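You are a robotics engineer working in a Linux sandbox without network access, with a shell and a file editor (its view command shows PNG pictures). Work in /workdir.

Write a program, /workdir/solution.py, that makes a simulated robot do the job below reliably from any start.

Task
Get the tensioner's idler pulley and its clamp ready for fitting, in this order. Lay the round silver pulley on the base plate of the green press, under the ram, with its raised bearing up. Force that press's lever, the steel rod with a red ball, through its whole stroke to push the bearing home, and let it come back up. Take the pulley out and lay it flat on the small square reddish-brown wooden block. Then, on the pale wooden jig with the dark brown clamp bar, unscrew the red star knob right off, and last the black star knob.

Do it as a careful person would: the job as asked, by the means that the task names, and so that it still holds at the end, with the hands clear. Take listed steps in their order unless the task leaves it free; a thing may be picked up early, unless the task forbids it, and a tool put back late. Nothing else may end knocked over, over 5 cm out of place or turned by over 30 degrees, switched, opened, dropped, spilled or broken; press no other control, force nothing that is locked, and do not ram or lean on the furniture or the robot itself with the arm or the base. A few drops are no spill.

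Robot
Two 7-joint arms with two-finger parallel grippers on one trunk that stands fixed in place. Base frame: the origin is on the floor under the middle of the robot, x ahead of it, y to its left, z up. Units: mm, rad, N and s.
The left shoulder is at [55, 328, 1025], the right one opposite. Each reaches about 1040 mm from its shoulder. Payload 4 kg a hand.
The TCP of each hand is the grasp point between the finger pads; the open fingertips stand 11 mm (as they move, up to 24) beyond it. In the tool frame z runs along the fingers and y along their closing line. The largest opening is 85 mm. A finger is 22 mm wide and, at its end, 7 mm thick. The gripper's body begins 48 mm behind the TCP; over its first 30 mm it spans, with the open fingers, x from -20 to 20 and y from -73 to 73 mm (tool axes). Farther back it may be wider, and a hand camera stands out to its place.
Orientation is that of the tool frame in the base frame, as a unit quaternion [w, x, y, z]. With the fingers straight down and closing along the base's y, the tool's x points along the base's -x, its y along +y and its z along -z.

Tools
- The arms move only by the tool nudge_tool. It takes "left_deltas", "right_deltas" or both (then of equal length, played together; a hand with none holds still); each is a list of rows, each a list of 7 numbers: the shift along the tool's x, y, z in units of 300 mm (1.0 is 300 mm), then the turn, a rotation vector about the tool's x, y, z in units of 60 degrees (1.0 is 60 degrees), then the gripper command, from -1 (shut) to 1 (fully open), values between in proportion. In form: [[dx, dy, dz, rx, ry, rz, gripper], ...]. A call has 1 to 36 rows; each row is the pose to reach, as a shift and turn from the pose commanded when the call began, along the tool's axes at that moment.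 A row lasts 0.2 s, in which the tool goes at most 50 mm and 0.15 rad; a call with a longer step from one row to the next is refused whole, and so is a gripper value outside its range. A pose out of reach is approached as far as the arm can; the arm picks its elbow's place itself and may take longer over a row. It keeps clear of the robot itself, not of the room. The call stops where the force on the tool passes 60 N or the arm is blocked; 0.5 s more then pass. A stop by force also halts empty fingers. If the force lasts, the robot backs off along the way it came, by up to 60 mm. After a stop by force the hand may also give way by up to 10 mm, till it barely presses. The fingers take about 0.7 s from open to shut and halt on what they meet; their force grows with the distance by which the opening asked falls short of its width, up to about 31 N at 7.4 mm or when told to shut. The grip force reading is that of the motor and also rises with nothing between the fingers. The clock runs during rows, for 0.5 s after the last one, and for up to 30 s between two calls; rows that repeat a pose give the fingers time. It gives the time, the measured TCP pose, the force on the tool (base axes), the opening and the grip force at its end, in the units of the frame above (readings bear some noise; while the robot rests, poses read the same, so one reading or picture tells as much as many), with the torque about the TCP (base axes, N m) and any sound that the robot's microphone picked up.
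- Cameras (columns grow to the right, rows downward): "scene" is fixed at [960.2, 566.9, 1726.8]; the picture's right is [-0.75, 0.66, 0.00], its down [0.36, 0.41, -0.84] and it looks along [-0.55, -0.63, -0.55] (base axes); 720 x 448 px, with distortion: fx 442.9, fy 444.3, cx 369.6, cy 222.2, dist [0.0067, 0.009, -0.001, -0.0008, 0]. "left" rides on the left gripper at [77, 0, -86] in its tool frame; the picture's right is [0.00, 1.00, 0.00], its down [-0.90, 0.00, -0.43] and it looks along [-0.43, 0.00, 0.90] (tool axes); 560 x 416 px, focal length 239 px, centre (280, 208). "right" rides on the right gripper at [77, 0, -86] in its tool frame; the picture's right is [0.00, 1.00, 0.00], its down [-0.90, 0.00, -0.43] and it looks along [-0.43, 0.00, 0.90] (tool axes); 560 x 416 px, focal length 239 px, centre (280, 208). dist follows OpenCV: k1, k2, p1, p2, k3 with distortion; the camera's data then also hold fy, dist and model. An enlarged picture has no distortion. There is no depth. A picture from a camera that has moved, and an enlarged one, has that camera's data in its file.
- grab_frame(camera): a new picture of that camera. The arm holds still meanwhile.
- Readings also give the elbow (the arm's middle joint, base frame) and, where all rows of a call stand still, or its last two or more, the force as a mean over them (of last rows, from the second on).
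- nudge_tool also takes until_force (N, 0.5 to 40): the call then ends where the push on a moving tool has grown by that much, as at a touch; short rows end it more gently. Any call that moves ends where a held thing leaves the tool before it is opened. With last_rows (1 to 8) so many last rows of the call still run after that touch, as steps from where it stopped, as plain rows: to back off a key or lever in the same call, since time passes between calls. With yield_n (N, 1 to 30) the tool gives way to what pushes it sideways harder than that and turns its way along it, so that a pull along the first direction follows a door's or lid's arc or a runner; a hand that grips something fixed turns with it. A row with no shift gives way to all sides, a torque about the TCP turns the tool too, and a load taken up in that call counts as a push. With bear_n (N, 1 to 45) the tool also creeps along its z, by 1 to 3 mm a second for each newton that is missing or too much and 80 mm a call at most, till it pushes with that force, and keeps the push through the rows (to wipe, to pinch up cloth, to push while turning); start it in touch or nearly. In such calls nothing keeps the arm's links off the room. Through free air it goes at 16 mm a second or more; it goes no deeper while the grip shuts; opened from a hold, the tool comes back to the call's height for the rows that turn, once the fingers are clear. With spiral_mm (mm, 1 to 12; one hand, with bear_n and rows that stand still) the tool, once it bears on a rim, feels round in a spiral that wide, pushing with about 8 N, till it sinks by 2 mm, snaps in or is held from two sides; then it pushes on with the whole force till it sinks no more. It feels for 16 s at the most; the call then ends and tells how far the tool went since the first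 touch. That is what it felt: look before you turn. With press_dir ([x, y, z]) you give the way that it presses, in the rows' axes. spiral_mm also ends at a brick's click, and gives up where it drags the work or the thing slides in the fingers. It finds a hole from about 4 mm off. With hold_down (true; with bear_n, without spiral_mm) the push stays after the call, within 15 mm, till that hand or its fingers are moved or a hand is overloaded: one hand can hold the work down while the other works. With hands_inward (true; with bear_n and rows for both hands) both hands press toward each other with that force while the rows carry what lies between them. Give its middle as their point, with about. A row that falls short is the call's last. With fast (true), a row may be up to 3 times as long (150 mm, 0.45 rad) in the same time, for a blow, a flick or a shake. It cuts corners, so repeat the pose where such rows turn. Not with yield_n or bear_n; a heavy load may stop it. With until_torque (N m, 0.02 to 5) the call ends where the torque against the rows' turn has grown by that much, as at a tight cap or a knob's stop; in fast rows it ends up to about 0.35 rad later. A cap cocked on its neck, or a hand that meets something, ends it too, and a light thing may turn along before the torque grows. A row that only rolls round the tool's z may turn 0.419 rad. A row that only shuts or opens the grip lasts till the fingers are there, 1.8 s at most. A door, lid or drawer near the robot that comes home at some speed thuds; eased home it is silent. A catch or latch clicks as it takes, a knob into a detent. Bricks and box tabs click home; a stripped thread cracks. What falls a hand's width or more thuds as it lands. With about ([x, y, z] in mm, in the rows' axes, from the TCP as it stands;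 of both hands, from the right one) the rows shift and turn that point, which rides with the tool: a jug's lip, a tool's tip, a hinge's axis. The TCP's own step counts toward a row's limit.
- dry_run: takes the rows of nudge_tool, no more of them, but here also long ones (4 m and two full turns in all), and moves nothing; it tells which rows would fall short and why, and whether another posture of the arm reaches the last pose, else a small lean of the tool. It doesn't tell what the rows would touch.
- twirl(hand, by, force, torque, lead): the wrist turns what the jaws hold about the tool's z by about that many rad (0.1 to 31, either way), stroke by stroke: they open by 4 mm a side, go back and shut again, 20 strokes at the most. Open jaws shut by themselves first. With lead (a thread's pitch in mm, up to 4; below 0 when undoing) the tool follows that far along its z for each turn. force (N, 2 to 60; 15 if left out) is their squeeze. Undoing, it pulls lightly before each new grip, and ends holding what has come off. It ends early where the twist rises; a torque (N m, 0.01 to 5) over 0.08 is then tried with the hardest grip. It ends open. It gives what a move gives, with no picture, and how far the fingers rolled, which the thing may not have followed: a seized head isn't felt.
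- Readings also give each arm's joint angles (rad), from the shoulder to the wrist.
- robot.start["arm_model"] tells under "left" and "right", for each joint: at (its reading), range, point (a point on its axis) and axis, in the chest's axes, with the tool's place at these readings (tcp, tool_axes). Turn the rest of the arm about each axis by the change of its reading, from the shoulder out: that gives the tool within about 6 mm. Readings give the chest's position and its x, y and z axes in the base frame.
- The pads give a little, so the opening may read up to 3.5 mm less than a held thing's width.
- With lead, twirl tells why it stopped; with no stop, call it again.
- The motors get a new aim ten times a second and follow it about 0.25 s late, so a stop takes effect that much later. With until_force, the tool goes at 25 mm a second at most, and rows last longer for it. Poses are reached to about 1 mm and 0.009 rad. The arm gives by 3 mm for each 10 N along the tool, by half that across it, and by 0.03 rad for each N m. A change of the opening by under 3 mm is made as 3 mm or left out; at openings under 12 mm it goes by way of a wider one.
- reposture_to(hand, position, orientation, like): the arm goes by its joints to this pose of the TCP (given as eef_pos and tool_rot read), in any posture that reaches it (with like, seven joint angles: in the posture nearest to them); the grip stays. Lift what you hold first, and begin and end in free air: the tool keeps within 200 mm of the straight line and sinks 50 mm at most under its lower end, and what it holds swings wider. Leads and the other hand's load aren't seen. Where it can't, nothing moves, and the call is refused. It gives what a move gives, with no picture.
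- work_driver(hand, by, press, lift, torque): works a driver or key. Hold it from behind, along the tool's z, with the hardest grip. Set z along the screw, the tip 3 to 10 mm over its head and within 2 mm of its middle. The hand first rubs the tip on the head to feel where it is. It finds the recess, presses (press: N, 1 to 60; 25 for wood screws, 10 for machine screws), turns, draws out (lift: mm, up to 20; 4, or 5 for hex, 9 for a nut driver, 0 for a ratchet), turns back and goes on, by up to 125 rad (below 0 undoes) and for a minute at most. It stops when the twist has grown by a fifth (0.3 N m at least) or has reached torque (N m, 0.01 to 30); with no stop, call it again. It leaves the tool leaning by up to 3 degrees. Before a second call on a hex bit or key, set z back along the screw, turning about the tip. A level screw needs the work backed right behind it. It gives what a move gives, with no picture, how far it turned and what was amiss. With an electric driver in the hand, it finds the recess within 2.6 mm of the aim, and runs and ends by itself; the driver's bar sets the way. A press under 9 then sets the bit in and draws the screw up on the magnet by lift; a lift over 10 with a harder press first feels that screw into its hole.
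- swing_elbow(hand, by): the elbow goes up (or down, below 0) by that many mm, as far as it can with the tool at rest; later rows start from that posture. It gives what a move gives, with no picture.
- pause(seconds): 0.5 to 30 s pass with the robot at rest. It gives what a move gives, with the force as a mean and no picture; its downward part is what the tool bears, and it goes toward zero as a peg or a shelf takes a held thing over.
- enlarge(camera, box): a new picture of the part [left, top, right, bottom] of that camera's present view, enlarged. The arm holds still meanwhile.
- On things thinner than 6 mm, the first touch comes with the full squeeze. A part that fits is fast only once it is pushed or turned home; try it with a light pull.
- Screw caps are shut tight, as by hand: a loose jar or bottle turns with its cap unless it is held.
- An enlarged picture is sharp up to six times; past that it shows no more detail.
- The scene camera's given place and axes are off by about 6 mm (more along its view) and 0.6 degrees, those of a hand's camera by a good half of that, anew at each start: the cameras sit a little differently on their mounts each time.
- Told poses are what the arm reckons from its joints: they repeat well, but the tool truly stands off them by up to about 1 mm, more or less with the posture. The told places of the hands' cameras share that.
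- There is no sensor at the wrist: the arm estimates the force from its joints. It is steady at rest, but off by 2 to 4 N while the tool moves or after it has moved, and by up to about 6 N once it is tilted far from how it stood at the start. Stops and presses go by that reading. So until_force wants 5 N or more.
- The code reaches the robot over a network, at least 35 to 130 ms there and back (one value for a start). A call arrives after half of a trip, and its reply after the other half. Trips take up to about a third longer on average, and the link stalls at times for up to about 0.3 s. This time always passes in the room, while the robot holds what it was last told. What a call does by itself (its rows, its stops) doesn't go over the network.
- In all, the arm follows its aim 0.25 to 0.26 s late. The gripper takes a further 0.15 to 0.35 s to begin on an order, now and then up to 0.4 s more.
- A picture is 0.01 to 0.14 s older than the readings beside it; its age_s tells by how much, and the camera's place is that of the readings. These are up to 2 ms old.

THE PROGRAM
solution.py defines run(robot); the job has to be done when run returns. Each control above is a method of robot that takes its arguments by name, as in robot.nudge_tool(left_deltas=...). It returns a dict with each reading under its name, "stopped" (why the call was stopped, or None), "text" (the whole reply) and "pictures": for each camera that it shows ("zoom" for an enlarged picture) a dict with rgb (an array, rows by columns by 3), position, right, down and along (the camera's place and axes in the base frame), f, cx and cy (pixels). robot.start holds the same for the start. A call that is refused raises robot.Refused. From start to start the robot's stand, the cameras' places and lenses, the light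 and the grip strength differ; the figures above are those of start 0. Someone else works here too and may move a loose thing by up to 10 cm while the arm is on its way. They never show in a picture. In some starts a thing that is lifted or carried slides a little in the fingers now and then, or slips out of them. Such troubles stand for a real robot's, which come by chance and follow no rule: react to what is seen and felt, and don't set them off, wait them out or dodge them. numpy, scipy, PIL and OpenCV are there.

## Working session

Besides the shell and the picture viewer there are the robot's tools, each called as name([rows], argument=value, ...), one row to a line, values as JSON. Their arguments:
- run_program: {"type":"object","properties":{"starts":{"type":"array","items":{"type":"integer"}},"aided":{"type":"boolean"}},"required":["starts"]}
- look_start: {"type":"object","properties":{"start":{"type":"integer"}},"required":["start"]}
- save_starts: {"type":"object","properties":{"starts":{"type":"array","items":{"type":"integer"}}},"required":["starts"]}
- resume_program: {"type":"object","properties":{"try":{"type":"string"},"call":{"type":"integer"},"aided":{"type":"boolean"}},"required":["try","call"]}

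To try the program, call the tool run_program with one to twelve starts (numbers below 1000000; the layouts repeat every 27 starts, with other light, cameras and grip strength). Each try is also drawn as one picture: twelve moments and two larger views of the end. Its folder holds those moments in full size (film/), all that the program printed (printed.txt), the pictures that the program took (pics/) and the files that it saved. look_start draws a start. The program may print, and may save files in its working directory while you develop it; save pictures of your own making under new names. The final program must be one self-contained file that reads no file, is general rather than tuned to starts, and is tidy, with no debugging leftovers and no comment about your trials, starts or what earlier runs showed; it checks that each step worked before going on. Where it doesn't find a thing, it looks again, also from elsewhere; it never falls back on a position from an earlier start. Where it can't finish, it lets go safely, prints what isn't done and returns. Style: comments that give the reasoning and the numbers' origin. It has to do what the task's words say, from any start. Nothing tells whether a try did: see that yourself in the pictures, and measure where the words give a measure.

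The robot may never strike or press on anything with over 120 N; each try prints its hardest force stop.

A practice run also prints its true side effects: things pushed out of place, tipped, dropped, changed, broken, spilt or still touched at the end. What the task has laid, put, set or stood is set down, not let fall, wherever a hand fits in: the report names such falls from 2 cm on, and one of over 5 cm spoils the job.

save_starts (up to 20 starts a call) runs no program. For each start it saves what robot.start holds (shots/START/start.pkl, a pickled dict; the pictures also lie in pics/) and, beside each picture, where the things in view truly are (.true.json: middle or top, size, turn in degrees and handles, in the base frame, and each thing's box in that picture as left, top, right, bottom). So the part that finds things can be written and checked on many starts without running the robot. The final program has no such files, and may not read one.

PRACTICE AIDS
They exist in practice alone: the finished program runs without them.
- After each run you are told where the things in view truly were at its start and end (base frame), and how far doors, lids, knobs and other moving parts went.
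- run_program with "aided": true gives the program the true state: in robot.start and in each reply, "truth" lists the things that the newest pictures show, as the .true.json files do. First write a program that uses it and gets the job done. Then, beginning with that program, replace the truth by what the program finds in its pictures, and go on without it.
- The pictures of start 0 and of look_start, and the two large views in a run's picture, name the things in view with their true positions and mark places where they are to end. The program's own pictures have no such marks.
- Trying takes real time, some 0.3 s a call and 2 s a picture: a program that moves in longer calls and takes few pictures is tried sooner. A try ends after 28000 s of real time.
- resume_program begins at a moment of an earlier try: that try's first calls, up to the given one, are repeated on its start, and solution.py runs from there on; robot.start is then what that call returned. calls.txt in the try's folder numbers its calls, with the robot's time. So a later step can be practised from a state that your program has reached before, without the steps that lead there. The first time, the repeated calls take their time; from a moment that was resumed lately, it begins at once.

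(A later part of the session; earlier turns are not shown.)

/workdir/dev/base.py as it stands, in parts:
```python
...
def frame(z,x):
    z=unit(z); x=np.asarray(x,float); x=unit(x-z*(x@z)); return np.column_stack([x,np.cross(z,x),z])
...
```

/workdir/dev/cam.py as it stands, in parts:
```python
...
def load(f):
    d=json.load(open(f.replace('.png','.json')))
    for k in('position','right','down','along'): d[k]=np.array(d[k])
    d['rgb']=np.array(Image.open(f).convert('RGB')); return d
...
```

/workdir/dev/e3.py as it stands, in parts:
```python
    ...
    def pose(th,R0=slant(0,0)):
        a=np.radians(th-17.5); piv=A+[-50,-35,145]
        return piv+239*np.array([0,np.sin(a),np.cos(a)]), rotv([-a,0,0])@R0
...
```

```bash
cd /workdir; cut -c1-250 runs/005_start0/printed.txt | tail -48; python - <<'E'
import pickle,numpy as np
np.set_printoptions(precision=2,suppress=True,linewidth=200)
for s in (0,1,2,24,26,33):
    d=pickle.load(open(f'shots/{s}/start.pkl','rb'))
    print(s,d['left_eef_pos'],d['left_joint angles'],d['right_eef_pos'],d['right_joint angles'],d['chest position'])
print(d['arm_model']['left']['range'])
E
```

```text
dict_keys(['stopped', 'text', 'time_s', 'left_eef_pos', 'left_tool_rot', 'left_wrist_force', 'left_ft_torque', 'left_finger_gap', 'left_grip_force', 'left_joint angles', 'left_elbow', 'right_eef_pos', 'right_tool_rot', 'right_wrist_force', 'right_ft_
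left go t=43.7 p [ 599.9  379.5 1120.1] err [-0.1 -0.5  0.1] F [ 1.3  0.2 -2.4] T [-0.29  0.2  -0.3 ] gap 85.3 0.0 q [-0.68  0.84 -0.54  0.79 -0.46  1.81  1.75] el [ 297.  529. 1310.] None
right repost t=54.0 p [ 500.3 -299.9 1249.6] err [ 0.3  0.1 -0.4] F [-3.2 -0.4  1. ] T [-0.15  0.05 -0.03] gap 85.3 0.1 q [ 0.16 -0.38 -0.03  2.32 -0.75 -0.27  0.69] el [ -90.9 -360.  1416.2] None
right go t=56.2 p [ 579.5 -167.  1313.4] err [-0.5  -0.13  0.46] F [-3.1 -2.5  3.6] T [-0.12  0.4   0.28] gap 85.3 0.2 q [ 0.23 -0.04 -0.4   2.04 -1.07 -0.73  0.61] el [  40.9 -340.  1444.9] None
right go t=58.5 p [ 680.8 -167.1 1312.6] err [ 0.8  -0.23 -0.34] F [-3.9 -2.2  5.5] T [-0.15  0.73  0.26] gap 85.3 0.0 q [ 0.18  0.17 -0.35  1.83 -0.92 -0.69  0.56] el [ 130.  -323.2 1440.1] None
right grip t=60.2 p [ 680.1 -166.3 1313. ] err None F [-4.4  0.1  3.3] T [-0.2   0.51 -0.33] gap 33.6 30.6 q [ 0.19  0.17 -0.35  1.83 -0.92 -0.69  0.56] el [ 130.  -323.2 1440.1] None
right arc 30 t=63.3 p [ 679.9  -44.3 1318.7] err [-0.1  -1.03  0.37] F [-6.3 -5.6  5. ] T [-0.55  0.45  0.42] gap 33.6 30.8 q [ 0.49  0.34 -0.35  1.61 -1.16 -0.92  1.35] el [ 182.9 -271.1 1423.2] None
       [('s lever', 29.7), ('bearing', 0.0)] []
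right arc 60 t=66.4 p [ 680.    66.6 1261.4] err [0.   0.13 0.19] F [-7.6 -5.7  7.2] T [-0.51  0.72  0.45] gap 33.6 30.4 q [ 0.73  0.56 -0.29  1.43 -1.18 -1.1   1.87] el [ 231.3 -186.1 1380.9] None
       [('s lever', 60.0), ('bearing', 0.0)] []
right arc 80 t=68.9 p [ 679.9  117.2 1195.7] err [-0.1   0.2   0.34] F [-6.  -3.1  7.4] T [-0.46  0.51 -0.02] gap 33.2 31.2 q [ 0.82  0.72 -0.26  1.37 -1.14 -1.18  2.12] el [ 253.  -132.  1342.1] None
       [('s lever', 80.0), ('bearing', 0.0)] []
right arc 85 t=70.4 p [ 680.4  120.6 1188.2] err [ 0.4  -5.21 11.74] F [ -9.8 -11.   15.5] T [0.21 0.52 0.55] gap 33.2 30.7 q [ 0.83  0.74 -0.24  1.37 -1.13 -1.19  2.16] el [ 254.  -124.9 1336.9] None
       [('s lever', 82.0), ('bearing', 0.6)] []
right arc 90 t=72.0 p [ 680.5  128.3 1169.2] err [ 0.5  -4.64 12.33] F [-7.4 -8.  14.6] T [ 0.   -0.02  0.23] gap 33.2 30.8 q [ 0.85  0.78 -0.22  1.36 -1.13 -1.2   2.22] el [ 256.9 -112.2 1325.8] None
       [('s lever', 86.9), ('bearing', 2.3)] []
right arc 95 t=73.5 p [ 680.3  134.7 1150.4] err [ 0.3  -3.63 13.67] F [-10.2  -6.8  18.8] T [-0.29  1.12  0.36] gap 33.2 29.7 q [ 0.87  0.81 -0.2   1.36 -1.11 -1.21  2.27] el [ 259.9 -101.  1316. ] None
       [('s lever', 91.7), ('bearing', 4.0)] []
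right arc 100 t=75.0 p [ 680.4  139.2 1130. ] err [ 0.4  -2.76 13.8 ] F [-8.3 -4.8 17.7] T [-0.15  0.4   0.09] gap 33.2 30.7 q [ 0.89  0.84 -0.18  1.36 -1.11 -1.22  2.32] el [ 262.1  -90.  1305. ] None
       [('s lever', 96.7), ('bearing', 5.7)] []
right arc 105 t=76.5 p [ 680.3  142.7 1108.8] err [ 0.3  -1.07 13.37] F [-7.7 -3.8 19.2] T [0.07 0.52 0.15] gap 33.2 30.5 q [ 0.9   0.88 -0.16  1.37 -1.1  -1.23  2.37] el [ 264.2  -79.  1293.8] None
       [('s lever', 101.8), ('bearing', 7.5)] []
right arc 110 t=78.0 p [ 680.6  143.4 1089. ] err [ 0.6  -0.37 14.43] F [-8.8 -2.4 21.3] T [-0.37  1.05  0.29] gap 33.2 30.3 q [ 0.92  0.91 -0.13  1.38 -1.09 -1.23  2.4 ] el [ 265.9  -71.1 1284.1] None
       [('s lever', 106.6), ('bearing', 9.2)] []
right arc 113 t=79.3 p [ 680.4  143.3 1079. ] err [ 0.4   0.4  16.91] F [-8.8 -4.1 19.1] T [-0.16  0.49  0.32] gap 33.2 30.3 q [ 0.91  0.93 -0.14  1.38 -1.08 -1.25  2.43] el [ 270.   -67.9 1278.1] None
       [('s lever', 109.0), ('bearing', 10.0)] ['heard: thud']
right arc 115 t=80.6 p [ 680.5  142.9 1078.6] err [ 0.5   0.94 24.8 ] F [-8.2 -0.8 27.8] T [0.21 0.59 0.16] gap 33.2 30.5 q [ 0.92  0.93 -0.13  1.38 -1.07 -1.25  2.45] el [ 269.8  -67.1 1276.8] None
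       [('s lever', 109.1), ('bearing', 10.0)] []
right arc 116 t=81.9 p [ 680.8  142.9 1078.6] err [ 0.8   1.53 28.93] F [-9.9 -1.  33.1] T [0.16 0.73 0.17] gap 33.2 30.8 q [ 0.92  0.93 -0.13  1.38 -1.07 -1.25  2.46] el [ 269.1  -66.  1276.2] None
       [('s lever', 109.2), ('bearing', 10.0)] []
right arc 117 t=83.2 p [ 680.8  142.7 1078.4] err [ 0.8   1.98 32.85] F [-10.   -0.4  37.1] T [0.16 0.88 0.11] gap 33.2 31.0 q [ 0.92  0.93 -0.13  1.38 -1.07 -1.25  2.46] el [ 269.1  -64.8 1275.9] None
       [('s lever', 109.2), ('bearing', 10.0)] []
right arc 118 t=84.5 p [ 680.9  142.5 1078.3] err [ 0.9   2.5  36.85] F [-7.7 -1.  39.1] T [-0.02  0.82  0.38] gap 33.2 30.8 q [ 0.92  0.94 -0.12  1.38 -1.07 -1.25  2.48] el [ 269.1  -64.1 1275. ] None
       [('s lever', 109.2), ('bearing', 10.0)] []
right arc 119 t=86.5 p [ 680.8  142.3 1079.9] err [ 0.8   3.1  42.55] F [-7.2 -3.6  8. ] T [-0.26  0.93  0.26] gap 33.2 30.5 q [ 0.93  0.93 -0.11  1.39 -1.07 -1.25  2.48] el [ 267.   -63.2 1276.2] stopped in row 3 (right hand): the arm was blocked (h
       [('s lever', 108.9), ('bearing', 10.0)] []
right arc 100 t=88.9 p [ 681.   133.5 1149.5] err [ 1.   -8.46 33.3 ] F [ -6.7 -13.2   0.9] T [-0.14  0.2   0.01] gap 33.2 30.7 q [ 0.9   0.82 -0.16  1.36 -1.11 -1.22  2.32] el [ 256.1  -92.9 1312.1] None
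       [('s lever', 91.9), ('bearing', 10.0)] []
right arc 50 t=92.0 p [ 680.7   17.7 1295.5] err [  0.7  -15.71   8.93] F [  6.4 -11.4 -14. ] T [-0.09  0.27 -0.37] gap 33.2 30.1 q [ 0.67  0.47 -0.29  1.49 -1.2  -1.05  1.69] el [ 211.1 -219.1 1402. ] None
       [('s lever', 45.7), ('bearing', 10.0)] []
right arc 1 t=95.1 p [ 679.8 -163.7 1315.3] err [-0.2  -0.82  1.14] F [ 15.3   5.5 -18.8] T [-0.26  0.5   0.14] gap 33.6 30.5 q [ 0.27  0.16 -0.26  1.83 -0.92 -0.68  0.55] el [ 126.2 -317.  1440. ] None
       [('s lever', 0.8), ('bearing', 10.0)] []
right grip t=97.5 p [ 679.6 -165.  1314.9] err None F [-5.4 -1.4  2.7] T [-0.18  0.4   0.1 ] gap 85.3 0.1 q [ 0.27  0.17 -0.26  1.83 -0.92 -0.68  0.54] el [ 126.9 -317.  1440.1] None
right go t=98.7 p [ 567.1 -167.7 1338. ] err [-12.5  -2.7  23.1] F [-2.5 -2.   2.8] T [-0.08  0.56  0.08] gap 85.3 0.0 q [ 0.33 -0.08 -0.32  2.04 -1.07 -0.77  0.61] el [  29.9 -347.  1444.1] None
0 [373.4, 335.2, 1129.4] [-1.861, -0.255, -1.456, 1.567, -0.255, 1.604, -2.742] [373.4, -335.3, 1128.9] [-1.915, -0.384, -1.333, 1.569, -0.374, 1.66, -2.576] [0.1, -0.0, 1024.8]
1 [373.7, 335.6, 1129.5] [-1.861, -0.255, -1.456, 1.567, -0.255, 1.604, -2.742] [374.4, -335.6, 1129.4] [-1.915, -0.386, -1.33, 1.567, -0.375, 1.66, -2.574] [0.2, -0.1, 1024.9]
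2 [373.6, 335.9, 1129.5] [-1.862, -0.257, -1.456, 1.567, -0.255, 1.604, -2.742] [373.8, -335.3, 1129.1] [-1.915, -0.384, -1.332, 1.569, -0.375, 1.662, -2.576] [0.0, 0.0, 1024.7]
24 [373.6, 335.3, 1129.5] [-1.897, -0.351, -1.361, 1.569, -0.346, 1.644, -2.618] [373.8, -335.8, 1128.8] [1.965, -0.651, 1.112, 1.62, 0.592, 1.801, 2.344] [0.0, 0.0, 1024.8]
26 [373.8, 336.0, 1129.9] [-1.862, -0.255, -1.456, 1.566, -0.255, 1.604, -2.74] [374.2, -334.9, 1129.5] [-1.915, -0.384, -1.332, 1.567, -0.375, 1.66, -2.576] [-0.1, -0.0, 1024.8]
33 [373.6, 335.4, 1129.3] [-1.861, -0.255, -1.456, 1.567, -0.255, 1.604, -2.742] [373.1, -335.5, 1129.3] [-1.915, -0.384, -1.33, 1.569, -0.374, 1.662, -2.578] [-0.1, 0.0, 1024.7]
[[-3.05433, 3.05433], [-2.19911, 2.19911], [-3.05433, 3.05433], [0.03491, 2.53073], [-3.05433, 3.05433], [-2.04204, 2.04204], [-3.05433, 3.05433]]
```

```bash
mkdir -p /workdir/src; cd /workdir; cat > src/a_core.py <<'E'
"""Press the idler pulley's bearing home, lay the pulley on its block, and take the jig's star knobs off.

Units are mm, N and, unless a name says otherwise, degrees. Places are in the robot's base frame.
"""
from collections import namedtuple
from itertools import product

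import cv2
import numpy as np
from scipy.spatial.transform import Rotation

UP = np.array([0.0, 0.0, 1.0])
BENCH = 900.0


class Trouble(Exception):
    """A step did not go as planned."""


# ---------------------------------------------------------------- geometry

def turn(vector):
    return cv2.Rodrigues(np.asarray(vector, float))[0]


def turn_of(matrix):
    return Rotation.from_matrix(matrix).as_rotvec()


def heading(azimuth):
    a = np.radians(azimuth)
    return np.array([np.cos(a), np.sin(a), 0.0])


def azimuth_of(vector):
    return float(np.degrees(np.arctan2(vector[1], vector[0])))


def slant(azimuth, dip):
    """Tool axes for fingers that point along an azimuth and dip below level, with the camera on top."""
    ahead, d = heading(azimuth), np.radians(dip)
    z = ahead * np.cos(d) - UP * np.sin(d)
    x = ahead * np.sin(d) + UP * np.cos(d)
    return np.column_stack([x, np.cross(z, x), z])


def apart(a, b):
    """Distance seen from above."""
    return float(np.hypot(a[0] - b[0], a[1] - b[1]))


def trace(way, spacing=4.0):
    """Poses close together along straight legs through the poses of a way; a radian counts as 250 mm."""
    places, axes = [way[0][0][None]], [way[0][1][None]]
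    for (p0, r0), (p1, r1) in zip(way, way[1:]):
        w = turn_of(r0.T @ r1)
        count = int(max(np.linalg.norm(p1 - p0), 250 * np.linalg.norm(w)) / spacing) + 1
        share = np.arange(1, count + 1)[:, None] / count
        places.append(p0 + (p1 - p0) * share)
        axes.append(r0 @ Rotation.from_rotvec(w * share).as_matrix())
    return np.concatenate(places), np.concatenate(axes)


# ---------------------------------------------------------------- the things on the bench

# A part is an upright prism with rounded corners, in its thing's own frame.
Part = namedtuple("Part", "x y z corner colour")


def disc(radius, z, colour=None, x=0.0):
    return Part((x - radius, x + radius), (-radius, radius), z, radius, colour)


PULLEY_RADIUS, PULLEY_THICK, BEARING_RISE = 40.0, 22.0, 10.0
PLATE_TOP, BLOCK_TOP, JIG_TOP, BAR_TOP, STUD_TOP, KNOB_TOP = 40.0, 25.0, 18.0, 28.0, 40.0, 54.0
KNOB_RADIUS, KNOB_TALL, KNOB_AT = 18.0, 26.0, {"red": -45.0, "black": 45.0}
PIVOT, LEVER_LENGTH, LEVER_REST, BALL_RADIUS = np.array([-50.0, -35.0, 185.0]), 239.0, -17.5, 17.0

PRESS = [Part((-60, 60), (-150, 65), (0, PLATE_TOP), 8, "green"),
         Part((-28, 28), (-140, -82), (PLATE_TOP, 240), 6, "green"),
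         Part((-30, 30), (-140, 28), (136, 240), 6, "green"),
         Part((-12, 12), (-12, 12), (100, 330), 0, None),
         Part((-65, -30), (-52, -18), (168, 202), 0, None)]
LEVER = [Part((-56, -44), (-75, -30), (200, 310), 5, None), Part((-67, -33), (-124, -65), (310, 430), 15, None)]
VISE = [disc(77, (0, 15), "blue"),
        Part((-40, 40), (-40, 85), (15, 90), 0, "blue"),
        Part((-52, 52), (-35, 20), (90, 132), 0, "blue"),
        Part((-52, 52), (-150, -105), (40, 132), 0, "blue"),
        Part((-70, 70), (-190, -35), (30, 70), 0, None)]
PULLEY = [disc(PULLEY_RADIUS, (0, PULLEY_THICK), "steel"), disc(14, (PULLEY_THICK, PULLEY_THICK + BEARING_RISE))]
BLOCK = [Part((-35, 35), (-35, 35), (0, BLOCK_TOP), 0, "cherry")]
JIG = [Part((-80, 80), (-40, 40), (0, JIG_TOP), 0, None), Part((-60, 60), (-15, 15), (JIG_TOP, BAR_TOP), 0, "brown")]


def knob_parts(colour, x=0.0, foot=0.0):
    return [disc(10, (foot, foot + 12), colour, x), disc(KNOB_RADIUS, (foot + 12, foot + KNOB_TALL), colour, x)]


def jig_parts(knobs):
    """The jig with these knobs still on it, and bare studs for the others."""
    parts = list(JIG)
    for colour, x in KNOB_AT.items():
        parts += knob_parts(colour, x, BAR_TOP) if colour in knobs else [disc(4, (BAR_TOP, STUD_TOP), None, x)]
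    return parts


class Thing:
    """Parts at a place: origin is the middle of the foot, yaw the turn about the vertical."""

    def __init__(self, parts, origin, yaw=0.0):
        self.parts, self.origin, self.yaw = parts, np.array(origin, float), float(yaw)
        self.axes = turn(np.radians(yaw) * UP)

    def at(self, x, y, z):
        return self.origin + self.axes @ [x, y, z]

    def distance(self, points):
        """Signed distance from each point to the nearest part."""
        local = (points - self.origin) @ self.axes
        nearest = np.inf
        for part in self.parts:
            low, high = np.transpose([part.x, part.y, part.z])
            out = np.abs(local - (low + high) / 2) - (high - low) / 2
            a, b, up = out[..., 0] + part.corner, out[..., 1] + part.corner, out[..., 2]
            side = np.hypot(np.maximum(a, 0), np.maximum(b, 0)) + np.minimum(np.maximum(a, b), 0) - part.corner
            nearest = np.minimum(nearest, np.hypot(np.maximum(side, 0), np.maximum(up, 0))
                                 + np.minimum(np.maximum(side, up), 0))
        return nearest


def lever_pose(press, angle):
    """The ball's place with the lever pulled by an angle, and tool axes that hold it from the side and roll along."""
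    swing = press.axes @ turn([-np.radians(angle + LEVER_REST), 0, 0])
    return press.at(*PIVOT) + swing @ (LEVER_LENGTH * UP), swing @ slant(0, 0)


def lever_angle(press, place):
    local = (place - press.at(*PIVOT)) @ press.axes
    return float(np.degrees(np.arctan2(local[1], local[2]))) - LEVER_REST


# ---------------------------------------------------------------- the arms

OPEN, SHUT = 85.0, 0.0


def fingertip(opening):
    """How far the tips stand beyond the TCP: 11 mm open, 24 mm shut, on the arc of their linkage."""
    return 24 - 13 * (opening / OPEN) ** 2


def hand_spheres(opening):
    """The hand and wrist as spheres (x, y, z, radius) in the tool frame."""
    tip, pad, shut = fingertip(opening), opening / 2, 1 - opening / OPEN
    joint = np.array([pad + 23, tip - 50])
    knuckle = np.array([62 - 7 * shut, -87 + 24 * shut])
    finger = [(8, pad + 3.5, tip - 3.5, 3.5), (0, pad + 3.5, tip - 3.5, 3.5), (7.5, pad + 3.5, tip - 13, 3.5),
              (7, pad + 5, tip - 23, 4), (6, pad + 10, tip - 36, 7), (5, *joint, 9),
              (5, *(joint + knuckle) / 2, 9), (5, *knuckle, 9), (12, pad / 2 + 10, -52, 8), (0, 20, -72, 22)]
    spheres = {(sx * x, sy * y, z, r) for x, y, z, r in finger for sx in (-1, 1) for sy in (-1, 1)}
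    spheres |= {(0, 0, -115, 40)} | {(0, 0, z, 47) for z in range(-160, -341, -30)}
    camera = {(77, 0, -86, 20), (55, 0, -115, 16), (55, 25, -170, 28), (55, -25, -170, 28)}
    connector = {(-47, y, z, 19) for y in (-5, 5) for z in (-106, -125)}
    return np.array(sorted(spheres | camera | connector), float)


def clearance(things, places, axes, spheres):
    """For each tool pose, the least room between the spheres and the bench or any of the things."""
    points = np.einsum("kij,nj->kni", np.reshape(axes, (-1, 3, 3)), spheres[:, :3]) + np.reshape(places, (-1, 1, 3))
    room = points[..., 2] - BENCH
    for thing in things:
        room = np.minimum(room, thing.distance(points))
    return (room - spheres[:, 3]).min(axis=1)


class Joints:
    """One arm's kinematics, from the model that the robot gives at its start."""

    def __init__(self, model, chest, side):
        self.side, self.home = side, np.array(model["at"])
        self.low, self.high = np.transpose(model["range"])
        self.points, self.tcp = np.array(model["point"]) + chest, np.array(model["tcp"]) + chest
        self.axes = np.array(model["axis"]) / np.linalg.norm(model["axis"], axis=1, keepdims=True)
        self.tool = Rotation.from_matrix(np.transpose(model["tool_axes"])).as_matrix()

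    def forward(self, angles):
        rotation, shift, points, axes = np.eye(3), np.zeros(3), [], []
        for point, axis, change in zip(self.points, self.axes, angles - self.home):
            points.append(rotation @ point + shift)
            axes.append(rotation @ axis)
            step = turn(axis * change)
            shift, rotation = shift + rotation @ (point - step @ point), rotation @ step
        return rotation @ self.tcp + shift, rotation @ self.tool, np.array(points), np.array(axes)

    def solve(self, place, tool, angles):
        """Damped least squares from the given angles; None if it doesn't get there."""
        for _ in range(40):
            p, r, points, axes = self.forward(angles)
            error = np.r_[(place - p) / 300, cv2.Rodrigues(tool @ r.T)[0].ravel()]
            if np.linalg.norm(error) < 1e-3:
                return angles
            jacobian = np.vstack([np.cross(axes, p - points).T / 300, axes.T])
            step = jacobian.T @ np.linalg.solve(jacobian @ jacobian.T + 1e-3 * np.eye(6), error)
            angles = np.clip(angles + step * min(1, 0.4 / np.abs(step).max()), self.low, self.high)
        return None

    def spare(self, angles):
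        """How far, in rad, the most hard-pressed joint is from its limit."""
        return float(np.minimum(angles - self.low, self.high - angles).min())

    def posture(self, place, tool):
        """Joint angles for a pose with the elbow up and no joint at its limit, or None."""
        wrist = place - 310 * tool[:, 2] - self.points[1]
        best = None
        for elbow, bend in product((0.0, -0.6, 0.6), (0.8, -0.6)):
            seed = np.array([-self.side * np.arctan2(wrist[1], wrist[0]), 0.6, elbow, 1.5, 0.0, bend, 1.57])
            angles = self.solve(place, tool, seed)
            if angles is not None and self.spare(angles) > (0.1 if best is None else self.spare(best)):
                best = angles
            if best is not None and self.spare(best) > 0.25:
                break
        return best


class Arm:
    """One arm. Every reply holds the readings of both, so they share the latest one through the job."""

    def __init__(self, job, name, side):
        self.job, self.name, self.side = job, name, side
        start = job.robot.start
        self.joints = Joints(start["arm_model"][name], np.array(start["chest position"]), side)
        self.order = OPEN
        self.load = None

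    def read(self, key):
        return np.array(self.job.reading[f"{self.name}_{key}"], float)

    @property
    def place(self):
        return self.read("eef_pos")

    @property
    def axes(self):
        w, x, y, z = self.read("tool_rot")
        return Rotation.from_quat([x, y, z, w]).as_matrix()

    @property
    def gap(self):
        return float(self.read("finger_gap"))

    def spheres(self):
        hand = hand_spheres(np.clip(self.gap, SHUT, OPEN))
        return hand if self.load is None else np.vstack([hand, self.load])

    def call(self, control, **arguments):
        self.job.reading = getattr(self.job.robot, control)(**arguments)
        LOG(self, control, arguments)
        return self.job.reading["stopped"]

    def play(self, poses, base=None, **options):
        """One row for each pose. Rows count from the commanded pose: base, or in free air the measured one."""
        for first in range(0, len(poses), 36):
            p0, r0 = base or (self.place, self.axes)
            rows = [[*((p - p0) @ r0 / 300), *(turn_of(r0.T @ r) / (np.pi / 3)), 2 * self.order / OPEN - 1]
                    for p, r in poses[first:first + 36]]
            stopped = self.call("nudge_tool", **{f"{self.name}_deltas": np.array(rows).tolist()}, **options)
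            if stopped:
                return stopped
            base = poses[first:first + 36][-1]
        return None

    def grip(self, opening):
        self.order = opening
        self.play([(self.place, self.axes)])

    def miss(self, place, axes):
        return max(np.linalg.norm(self.place - place), 150 * np.linalg.norm(turn_of(self.axes.T @ axes)))

    def feel(self, place, force, step=4.0):
        """Go straight to a place, slowly; True if a touch ended the move."""
        places, axes = trace([(self.place, self.axes), (place, self.axes)], step)
        return bool(self.play(list(zip(places[1:], axes[1:])), until_force=force))

    def follow(self, way, things):
        """Go through the poses of a way, the slower the nearer the things are."""
        places, axes = trace([(self.place, self.axes), *way], 2.0)
        room = clearance(things, places, axes, self.spheres())
        poses, k = [], 0
        while k < len(places) - 1:
            k = min(k + int(np.clip(4 + room[k:k + 20].min() / 4, 4, 16)), len(places) - 1)
            poses.append((places[k], axes[k]))
        stopped = self.play(poses)
        for _ in range(2):
            if not stopped and 1.5 < self.miss(*way[-1]) < 30:
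                stopped = self.play(way[-1:] * 2)
        if stopped or self.miss(*way[-1]) > 5:
            raise Trouble(f"the {self.name} arm did not get where it was sent ({stopped or 'out of reach'})")

    def route(self, place, axes, things):
        """The cheapest way to a pose that keeps off the things: straight, or round by one or two corners."""
        start, goal, spheres = (self.place, self.axes), (place, axes), self.spheres()
        ends = [clearance(things, *pose, spheres)[0] for pose in (start, goal)]
        margin = 15 if self.load is None else 6

        def clear(way):
            places, turns = trace([start, *way], 10.0)
            needed = np.minimum(ends[0] + np.linalg.norm(places - start[0], axis=1) / 8,
                                ends[1] + np.linalg.norm(places - place, axis=1) / 8)
            return np.all(clearance(things, places, turns, spheres) > np.minimum(needed - 2, margin))

        def cost(way):
            corners = np.array([start[0], *(p for p, _ in way)])
            height = corners[:, 2].max() - max(start[0][2], place[2])
            return np.linalg.norm(np.diff(corners, axis=0), axis=1).sum() + (0 if self.load is None else 8 * height)

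        def escapes(p, r):
            back = -heading(azimuth_of(r[:, 2] + r[:, 0] * 0.1))
            return [(p + back * b + UP * h, r) for b in (0, 40, 90, 160) for h in (0, 20, 40, 90, 180)]

        ways = [[a, b, goal] for a in escapes(*start) for b in escapes(*goal)]
        for way in sorted(ways, key=cost):
            if clear(way):
                return way
        raise Trouble(f"the {self.name} hand has no free way")

    def go(self, place, axes, without=()):
        things = self.job.obstacles(without)
        self.follow(self.route(place, axes, things), things)

    def reposture(self, place, axes):
        """By the joints to an elbow-up posture; only between poses high above the work."""
        like = self.joints.posture(place, axes)
        if like is None:
            raise Trouble(f"the {self.name} arm cannot reach that far")
        x, y, z, w = Rotation.from_matrix(axes).as_quat().tolist()
        stopped = self.call("reposture_to", hand=self.name, position=place.tolist(), orientation=[w, x, y, z],
                            like=like.tolist())
        if stopped:
            raise Trouble(f"the {self.name} arm was stopped ({stopped})")
E
cat > dev/t_kin.py <<'E'
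import pickle,sys,time
exec(open('src/a_core.py').read())
np.set_printoptions(precision=2,suppress=True,linewidth=200)
d=pickle.load(open('shots/0/start.pkl','rb'))
J={n:Joints(d['arm_model'][n],np.array(d['chest position']),s) for n,s in(('left',1),('right',-1))}
for A in ([730,-60],[680,-160],[730,-10],[780,-60]):
    A=np.array([*A,900.]); print('A',A)
    press=Thing(PRESS,A); jig=Thing(jig_parts(['red','black']),A+[-310,220,0],90); vise=Thing(VISE,A+[-340,-68,0]); block=Thing(BLOCK,A+[-140,120,0])
    T=[press,Thing(LEVER,A),jig,vise,block]
    def show(n,h,p,R,op=85):
        t=time.time(); q=J[h].posture(np.array(p,float),R)
        print('  %-14s'%n,h,q,None if q is None else round(J[h].spare(q),2),'clr %.0f'%clearance(T,np.array(p,float),R,hand_spheres(op))[0],'%.2f'%(time.time()-t))
    show('survey','left',A+[-210,360,220],slant(-90,45))
    show('park','left',[480,430,1170],slant(-60,60))
    show('park','right',[480,-430,1170],slant(60,60))
    show('pick','left',A+[-160,-15,19],slant(-90,40))
    show('front','left',A+[0,44,59],slant(-90,40))
    show('ram','left',A+[0,0,58],slant(-90,20))
    show('ram-80','left',A+[0,0,58],slant(-80,20))
    show('back','left',A+[0,150,70],slant(-90,20))
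    show('back-80','left',A+[-26,150,70],slant(-80,20))
    show('block','left',A+[-140,120,43],slant(-90,20))
    show('blockhov','left',A+[-140,240,70],slant(-90,20))
    show('blockhov','left',A+[-140,120,70]-120*heading(-70),slant(-70,20))
    p,R=lever_pose(press,0); show('ball-150','right',p-150*R[:,2],R); show('ball-100','right',p-100*R[:,2],R); show('ball','right',p,R); show('end','right',*lever_pose(press,116))
    for az in(-140,-110,-90,-70):
        R=slant(az,40); show('hold%d'%az,'left',jig.at(70,-27,24)-R@[-11,0,24],R,0)
    for az in(90,110,125,140):
        R=slant(az,40); show('hold%d'%az,'right',jig.at(-70,-27,24)-R@[-11,0,24],R,0)
    k=jig.at(-45,0,55); show('red','right',k,slant(azimuth_of(k-[55,-328,0]),90),55); show('red+','right',k+150*UP,slant(azimuth_of(k-[55,-328,0]),90),55)
    k=jig.at(45,0,55); show('black','left',k,slant(azimuth_of(k-[55,328,0]),90),55); show('black+','left',k+150*UP,slant(azimuth_of(k-[55,328,0]),90),55)
E
python dev/t_kin.py
```

```text
A [730. -60. 900.]
  survey         left [-0.65  0.5  -0.43  1.29 -0.55  1.6   1.86] 0.44 clr 177 0.00
  park           left [-0.78  0.25 -0.24  1.31 -0.46  1.59  1.58] 0.45 clr 256 0.00
  park           right [-0.78  0.25 -0.24  1.31 -0.46  1.59  1.58] 0.45 clr 177 0.00
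  pick           left [ 0.04  0.85 -0.5   1.48 -0.74  0.7   1.79] 1.05 clr 5 0.00
  front          left [ 0.06  1.11 -0.35  0.69 -0.57  1.23  1.54] 0.66 clr 5 0.00
  ram            left [-0.03  1.24 -0.56  0.79 -0.78  1.11  1.79] 0.75 clr 4 0.00
  ram-80         left [-0.1   1.14 -0.63  1.08 -0.88  0.8   1.9 ] 1.05 clr 4 0.00
  back           left [-0.26  1.21 -0.56  0.82 -0.73  1.3   1.85] 0.74 clr 43 0.00
  back-80        left [-0.38  1.06 -0.63  1.25 -0.85  0.97  1.99] 1.06 clr 43 0.00
  block          left [-0.42  1.02 -0.68  1.53 -0.86  0.94  2.19] 0.86 clr 10 0.00
  blockhov       left [-0.59  0.98 -0.62  1.45 -0.76  1.2   2.15] 0.85 clr 43 0.00
  blockhov       left [-0.82  0.86 -0.81  1.97 -1.14  0.71  2.46] 0.56 clr 36 0.00
  ball-150       right [ 0.5  -0.14 -0.25  2.13 -1.18 -0.82  0.67] 0.41 clr 123 0.01
  ball-100       right [ 0.35 -0.04 -0.29  2.04 -1.06 -0.75  0.6 ] 0.49 clr 73 0.01
  ball           right [ 0.16  0.17 -0.37  1.83 -0.93 -0.68  0.57] 0.7 clr -1 0.01
  end            right [ 1.6   1.5   1.59  1.44 -0.13  0.16  0.34] 0.7 clr 49 0.00
  hold-140       left [-0.35  0.89 -0.49  1.27 -0.21  1.7   2.38] 0.34 clr 6 0.00
  hold-110       left [-0.6   0.73 -0.52  1.64 -0.43  1.32  2.25] 0.72 clr 5 0.00
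  hold-90        left [-0.75  0.61 -0.56  1.9  -0.63  1.05  2.23] 0.63 clr 7 0.00
  hold-70        left [-0.89  0.48 -0.62  2.17 -0.92  0.79  2.29] 0.36 clr 7 0.00
  hold90         right [-0.01  0.64 -0.63  1.87 -0.97  0.5   1.95] 0.66 clr -7 0.00
  hold110        right [ 0.07  0.76 -0.51  1.57 -0.69  0.91  1.92] 0.96 clr 5 0.00
  hold125        right [ 0.14  0.87 -0.48  1.31 -0.54  1.21  1.94] 0.84 clr 5 0.00
  hold140        right [ 0.24  1.   -0.46  1.   -0.43  1.51  1.98] 0.53 clr -26 0.00
  red            right [ 1.1   0.71  0.43  1.16 -0.28  1.33  0.18] 0.71 clr 9 0.00
  red+           right [ 1.04  0.69  0.42  0.71 -0.27  1.79  0.12] 0.26 clr 133 0.00
  black          left [ 0.69  0.28  0.45  1.86 -0.14  1.03  0.15] 0.67 clr 8 0.00
  black+         left [ 0.66  0.16  0.41  1.5  -0.06  1.49  0.07] 0.55 clr 133 0.00
A [ 680. -160.  900.]
  survey         left [-0.53  0.32 -0.43  1.57 -0.66  1.43  1.83] 0.61 clr 177 0.00
  park           left [-0.78  0.25 -0.24  1.31 -0.46  1.59  1.58] 0.45 clr 256 0.00
  park           right [-0.78  0.25 -0.24  1.31 -0.46  1.59  1.58] 0.45 clr 136 0.00
  pick           left [ 0.24  0.85 -0.51  1.5  -0.79  0.53  1.7 ] 1.03 clr 5 0.00
  front          left [ 0.2   1.03 -0.34  0.87 -0.62  1.03  1.49] 0.83 clr 5 0.00
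  ram            left [ 0.09  1.18 -0.6   0.96 -0.85  0.88  1.83] 0.92 clr 4 0.00
  ram-80         left [ 0.02  1.12 -0.71  1.2  -0.96  0.57  1.96] 1.08 clr 4 0.00
  back           left [-0.18  1.1  -0.61  1.11 -0.82  1.04  1.93] 1.0 clr 43 0.00
  back-80        left [-0.29  1.01 -0.73  1.46 -0.98  0.71  2.1 ] 0.95 clr 43 0.00
  block          left [-0.31  1.01 -0.79  1.7  -1.02  0.67  2.3 ] 0.75 clr 10 0.00
  blockhov       left [-0.51  0.91 -0.7   1.71 -0.91  0.94  2.26] 0.79 clr 43 0.00
  blockhov       left [-0.84  1.17 -1.34  2.18  0.93 -0.07  0.41] 0.35 clr 36 0.00
  ball-150       right [-1.43  0.59 -2.51  2.29 -1.16 -1.25  1.04] 0.24 clr 123 0.01
  ball-100       right [ 0.03 -0.3  -0.23  2.23 -0.64 -0.43  0.22] 0.3 clr 73 0.01
  ball           right [-0.18 -0.03 -0.39  2.04 -0.48 -0.48  0.12] 0.49 clr -1 0.01
  end            right [ 1.72  1.44  1.56  1.87 -0.22 -0.15  0.5 ] 0.66 clr 49 0.00
  hold-140       left [-0.22  0.8  -0.51  1.49 -0.32  1.49  2.3 ] 0.55 clr 6 0.00
  hold-110       left [-0.46  0.62 -0.55  1.87 -0.58  1.1   2.24] 0.66 clr 5 0.00
  hold-90        left [-0.6   0.5  -0.61  2.14 -0.85  0.84  2.28] 0.39 clr 7 0.00
  hold-70        left [-1.07  0.83 -1.45  2.38  0.43  0.15  0.7 ] 0.15 clr 7 0.01
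  hold90         right [-0.29  0.52 -0.67  2.12 -1.06  0.6   2.2 ] 0.41 clr -7 0.00
  hold110        right [-0.18  0.64 -0.56  1.85 -0.71  0.93  2.12] 0.68 clr 5 0.00
  hold125        right [-0.08  0.73 -0.52  1.62 -0.55  1.17  2.12] 0.88 clr 5 0.00
  hold140        right [ 0.03  0.83 -0.5   1.4  -0.42  1.4   2.16] 0.64 clr -26 0.00
  red            right [ 1.13  0.46  0.45  1.6  -0.21  1.13  0.19] 0.91 clr 9 0.00
  red+           right [ 1.11  0.37  0.43  1.23 -0.15  1.57  0.12] 0.47 clr 133 0.00
  black          left [ 0.98  0.29  0.45  1.86 -0.14  1.03  0.15] 0.67 clr 8 0.00
  black+         left [ 0.96  0.17  0.41  1.5  -0.07  1.49  0.07] 0.55 clr 133 0.00
A [730. -10. 900.]
  survey         left [-0.72  0.56 -0.44  1.21 -0.52  1.68  1.9 ] 0.36 clr 177 0.00
  park           left [-0.78  0.25 -0.24  1.31 -0.46  1.59  1.58] 0.45 clr 244 0.00
  park           right [-0.78  0.25 -0.24  1.31 -0.46  1.59  1.58] 0.45 clr 214 0.00
  pick           left [-0.07  0.83 -0.51  1.53 -0.73  0.74  1.85] 1.0 clr 5 0.00
  front          left [-0.03  1.09 -0.37  0.74 -0.56  1.26  1.59] 0.7 clr 5 0.00
  ram            left [-0.11  1.22 -0.56  0.83 -0.77  1.16  1.83] 0.79 clr 4 0.00
  ram-80         left [-0.18  1.13 -0.63  1.12 -0.87  0.86  1.92] 1.07 clr 4 0.00
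  back           left [-0.32  1.22 -0.56  0.78 -0.71  1.39  1.85] 0.65 clr 43 0.00
  back-80        left [-0.45  1.07 -0.62  1.22 -0.82  1.05  1.99] 0.99 clr 43 0.00
  block          left [-0.5   1.02 -0.66  1.52 -0.81  1.03  2.19] 0.86 clr 10 0.00
  blockhov       left [-0.66  1.   -0.6   1.39 -0.71  1.3   2.15] 0.75 clr 43 0.00
  blockhov       left [-0.89  0.85 -0.75  1.92 -1.02  0.84  2.4 ] 0.61 clr 36 0.00
  ball-150       right [ 0.4  -0.04 -0.49  2.04 -1.26 -0.96  0.73] 0.49 clr 123 0.00
  ball-100       right [-0.17  0.11 -1.03  1.95 -1.15 -0.97  0.73] 0.58 clr 73 0.00
  ball           right [-0.25  0.46 -1.21  1.74 -0.96 -1.1   0.92] 0.79 clr -1 0.00
  end            right [ 1.57  1.51  1.58  1.24 -0.04  0.33  0.25] 0.69 clr 49 0.00
  hold-140       left [-0.43  0.91 -0.49  1.23 -0.16  1.76  2.44] 0.28 clr 6 0.00
  hold-110       left [-0.68  0.76 -0.51  1.58 -0.38  1.4   2.28] 0.64 clr 5 0.00
  hold-90        left [-0.84  0.64 -0.54  1.83 -0.55  1.14  2.24] 0.7 clr 7 0.00
  hold-70        left [-0.99  0.51 -0.6   2.1  -0.8   0.89  2.27] 0.43 clr 7 0.00
  hold90         right [ 0.12  0.68 -0.61  1.79 -0.95  0.45  1.85] 0.74 clr -7 0.00
  hold110        right [ 0.18  0.79 -0.49  1.49 -0.69  0.88  1.85] 1.04 clr 5 0.00
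  hold125        right [ 0.24  0.91 -0.46  1.21 -0.55  1.19  1.87] 0.85 clr 5 0.00
  hold140        right [ 0.33  1.06 -0.45  0.87 -0.44  1.52  1.91] 0.52 clr -26 0.00
  red            right [ 1.11  0.82  0.42  0.95 -0.3   1.43  0.16] 0.62 clr 10 0.00
  red+           right None None clr 133 0.02
  black          left [ 0.57  0.25  0.45  1.9  -0.13  1.01  0.14] 0.63 clr 8 0.00
  black+         left [ 0.54  0.13  0.4   1.54 -0.05  1.48  0.05] 0.56 clr 133 0.00
A [780. -60. 900.]
  survey         left [-0.56  0.62 -0.41  1.1  -0.53  1.64  1.78] 0.41 clr 177 0.00
  park           left [-0.78  0.25 -0.24  1.31 -0.46  1.59  1.58] 0.45 clr 256 0.00
  park           right [-0.78  0.25 -0.24  1.31 -0.46  1.59  1.58] 0.45 clr 177 0.00
  pick           left [ 0.07  0.93 -0.44  1.27 -0.68  0.81  1.71] 1.23 clr 5 0.00
  front          left None None clr 5 0.04
  ram            left [ 0.11  1.4  -0.18  0.29 -1.06  1.38  1.62] 0.26 clr 4 0.01
  ram-80         left [-0.02  1.24 -0.56  0.79 -0.82  0.94  1.75] 0.75 clr 4 0.00
  back           left [-0.15  1.38 -0.53  0.35 -0.7   1.5   1.67] 0.32 clr 43 0.00
  back-80        left [-0.3   1.15 -0.58  0.99 -0.8   1.07  1.87] 0.95 clr 43 0.00
  block          left [-0.35  1.08 -0.64  1.32 -0.81  1.03  2.08] 0.97 clr 10 0.00
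  blockhov       left [-0.52  1.05 -0.59  1.24 -0.73  1.27  2.06] 0.77 clr 43 0.00
  blockhov       left [-0.74  0.9  -0.78  1.81 -1.06  0.74  2.33] 0.72 clr 36 0.00
  ball-150       right [ 0.35 -0.04 -0.29  2.04 -1.06 -0.75  0.6 ] 0.49 clr 123 0.01
  ball-100       right [ 0.24  0.07 -0.34  1.94 -0.98 -0.71  0.57] 0.59 clr 73 0.01
  ball           right [-0.25  0.39 -0.93  1.69 -0.9  -0.82  0.79] 0.84 clr -1 0.00
  end            right [ 1.48  1.51  1.6   1.31 -0.19  0.18  0.39] 0.69 clr 49 0.00
  hold-140       left [-0.39  1.07 -0.78  1.01 -0.01  1.81  2.18] 0.23 clr 6 0.01
  hold-110       left [-0.53  0.81 -0.5   1.45 -0.42  1.39  2.18] 0.65 clr 5 0.00
  hold-90        left [-0.68  0.68 -0.54  1.74 -0.6   1.09  2.14] 0.79 clr 7 0.00
  hold-70        left [-0.8   0.55 -0.6   2.02 -0.86  0.78  2.17] 0.51 clr 7 0.00
  hold90         right [ 0.02  0.7  -0.55  1.71 -0.86  0.6   1.85] 0.82 clr -7 0.00
  hold110        right [ 0.09  0.84 -0.47  1.38 -0.63  1.02  1.86] 1.02 clr 5 0.00
  hold125        right [ 0.16  0.97 -0.46  1.08 -0.5   1.33  1.89] 0.71 clr 5 0.00
  hold140        right [ 0.26  1.13 -0.45  0.7  -0.41  1.68  1.93] 0.36 clr -26 0.00
  red            right [ 1.    0.8   0.42  0.99 -0.3   1.41  0.17] 0.63 clr 9 0.00
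  red+           right [ 0.84  0.82  0.09  0.42 -0.07  1.9   0.01] 0.14 clr 133 0.03
  black          left [ 0.62  0.39  0.45  1.72 -0.19  1.08  0.18] 0.82 clr 8 0.00
  black+         left [ 0.6   0.28  0.43  1.36 -0.11  1.53  0.11] 0.51 clr 133 0.00
```

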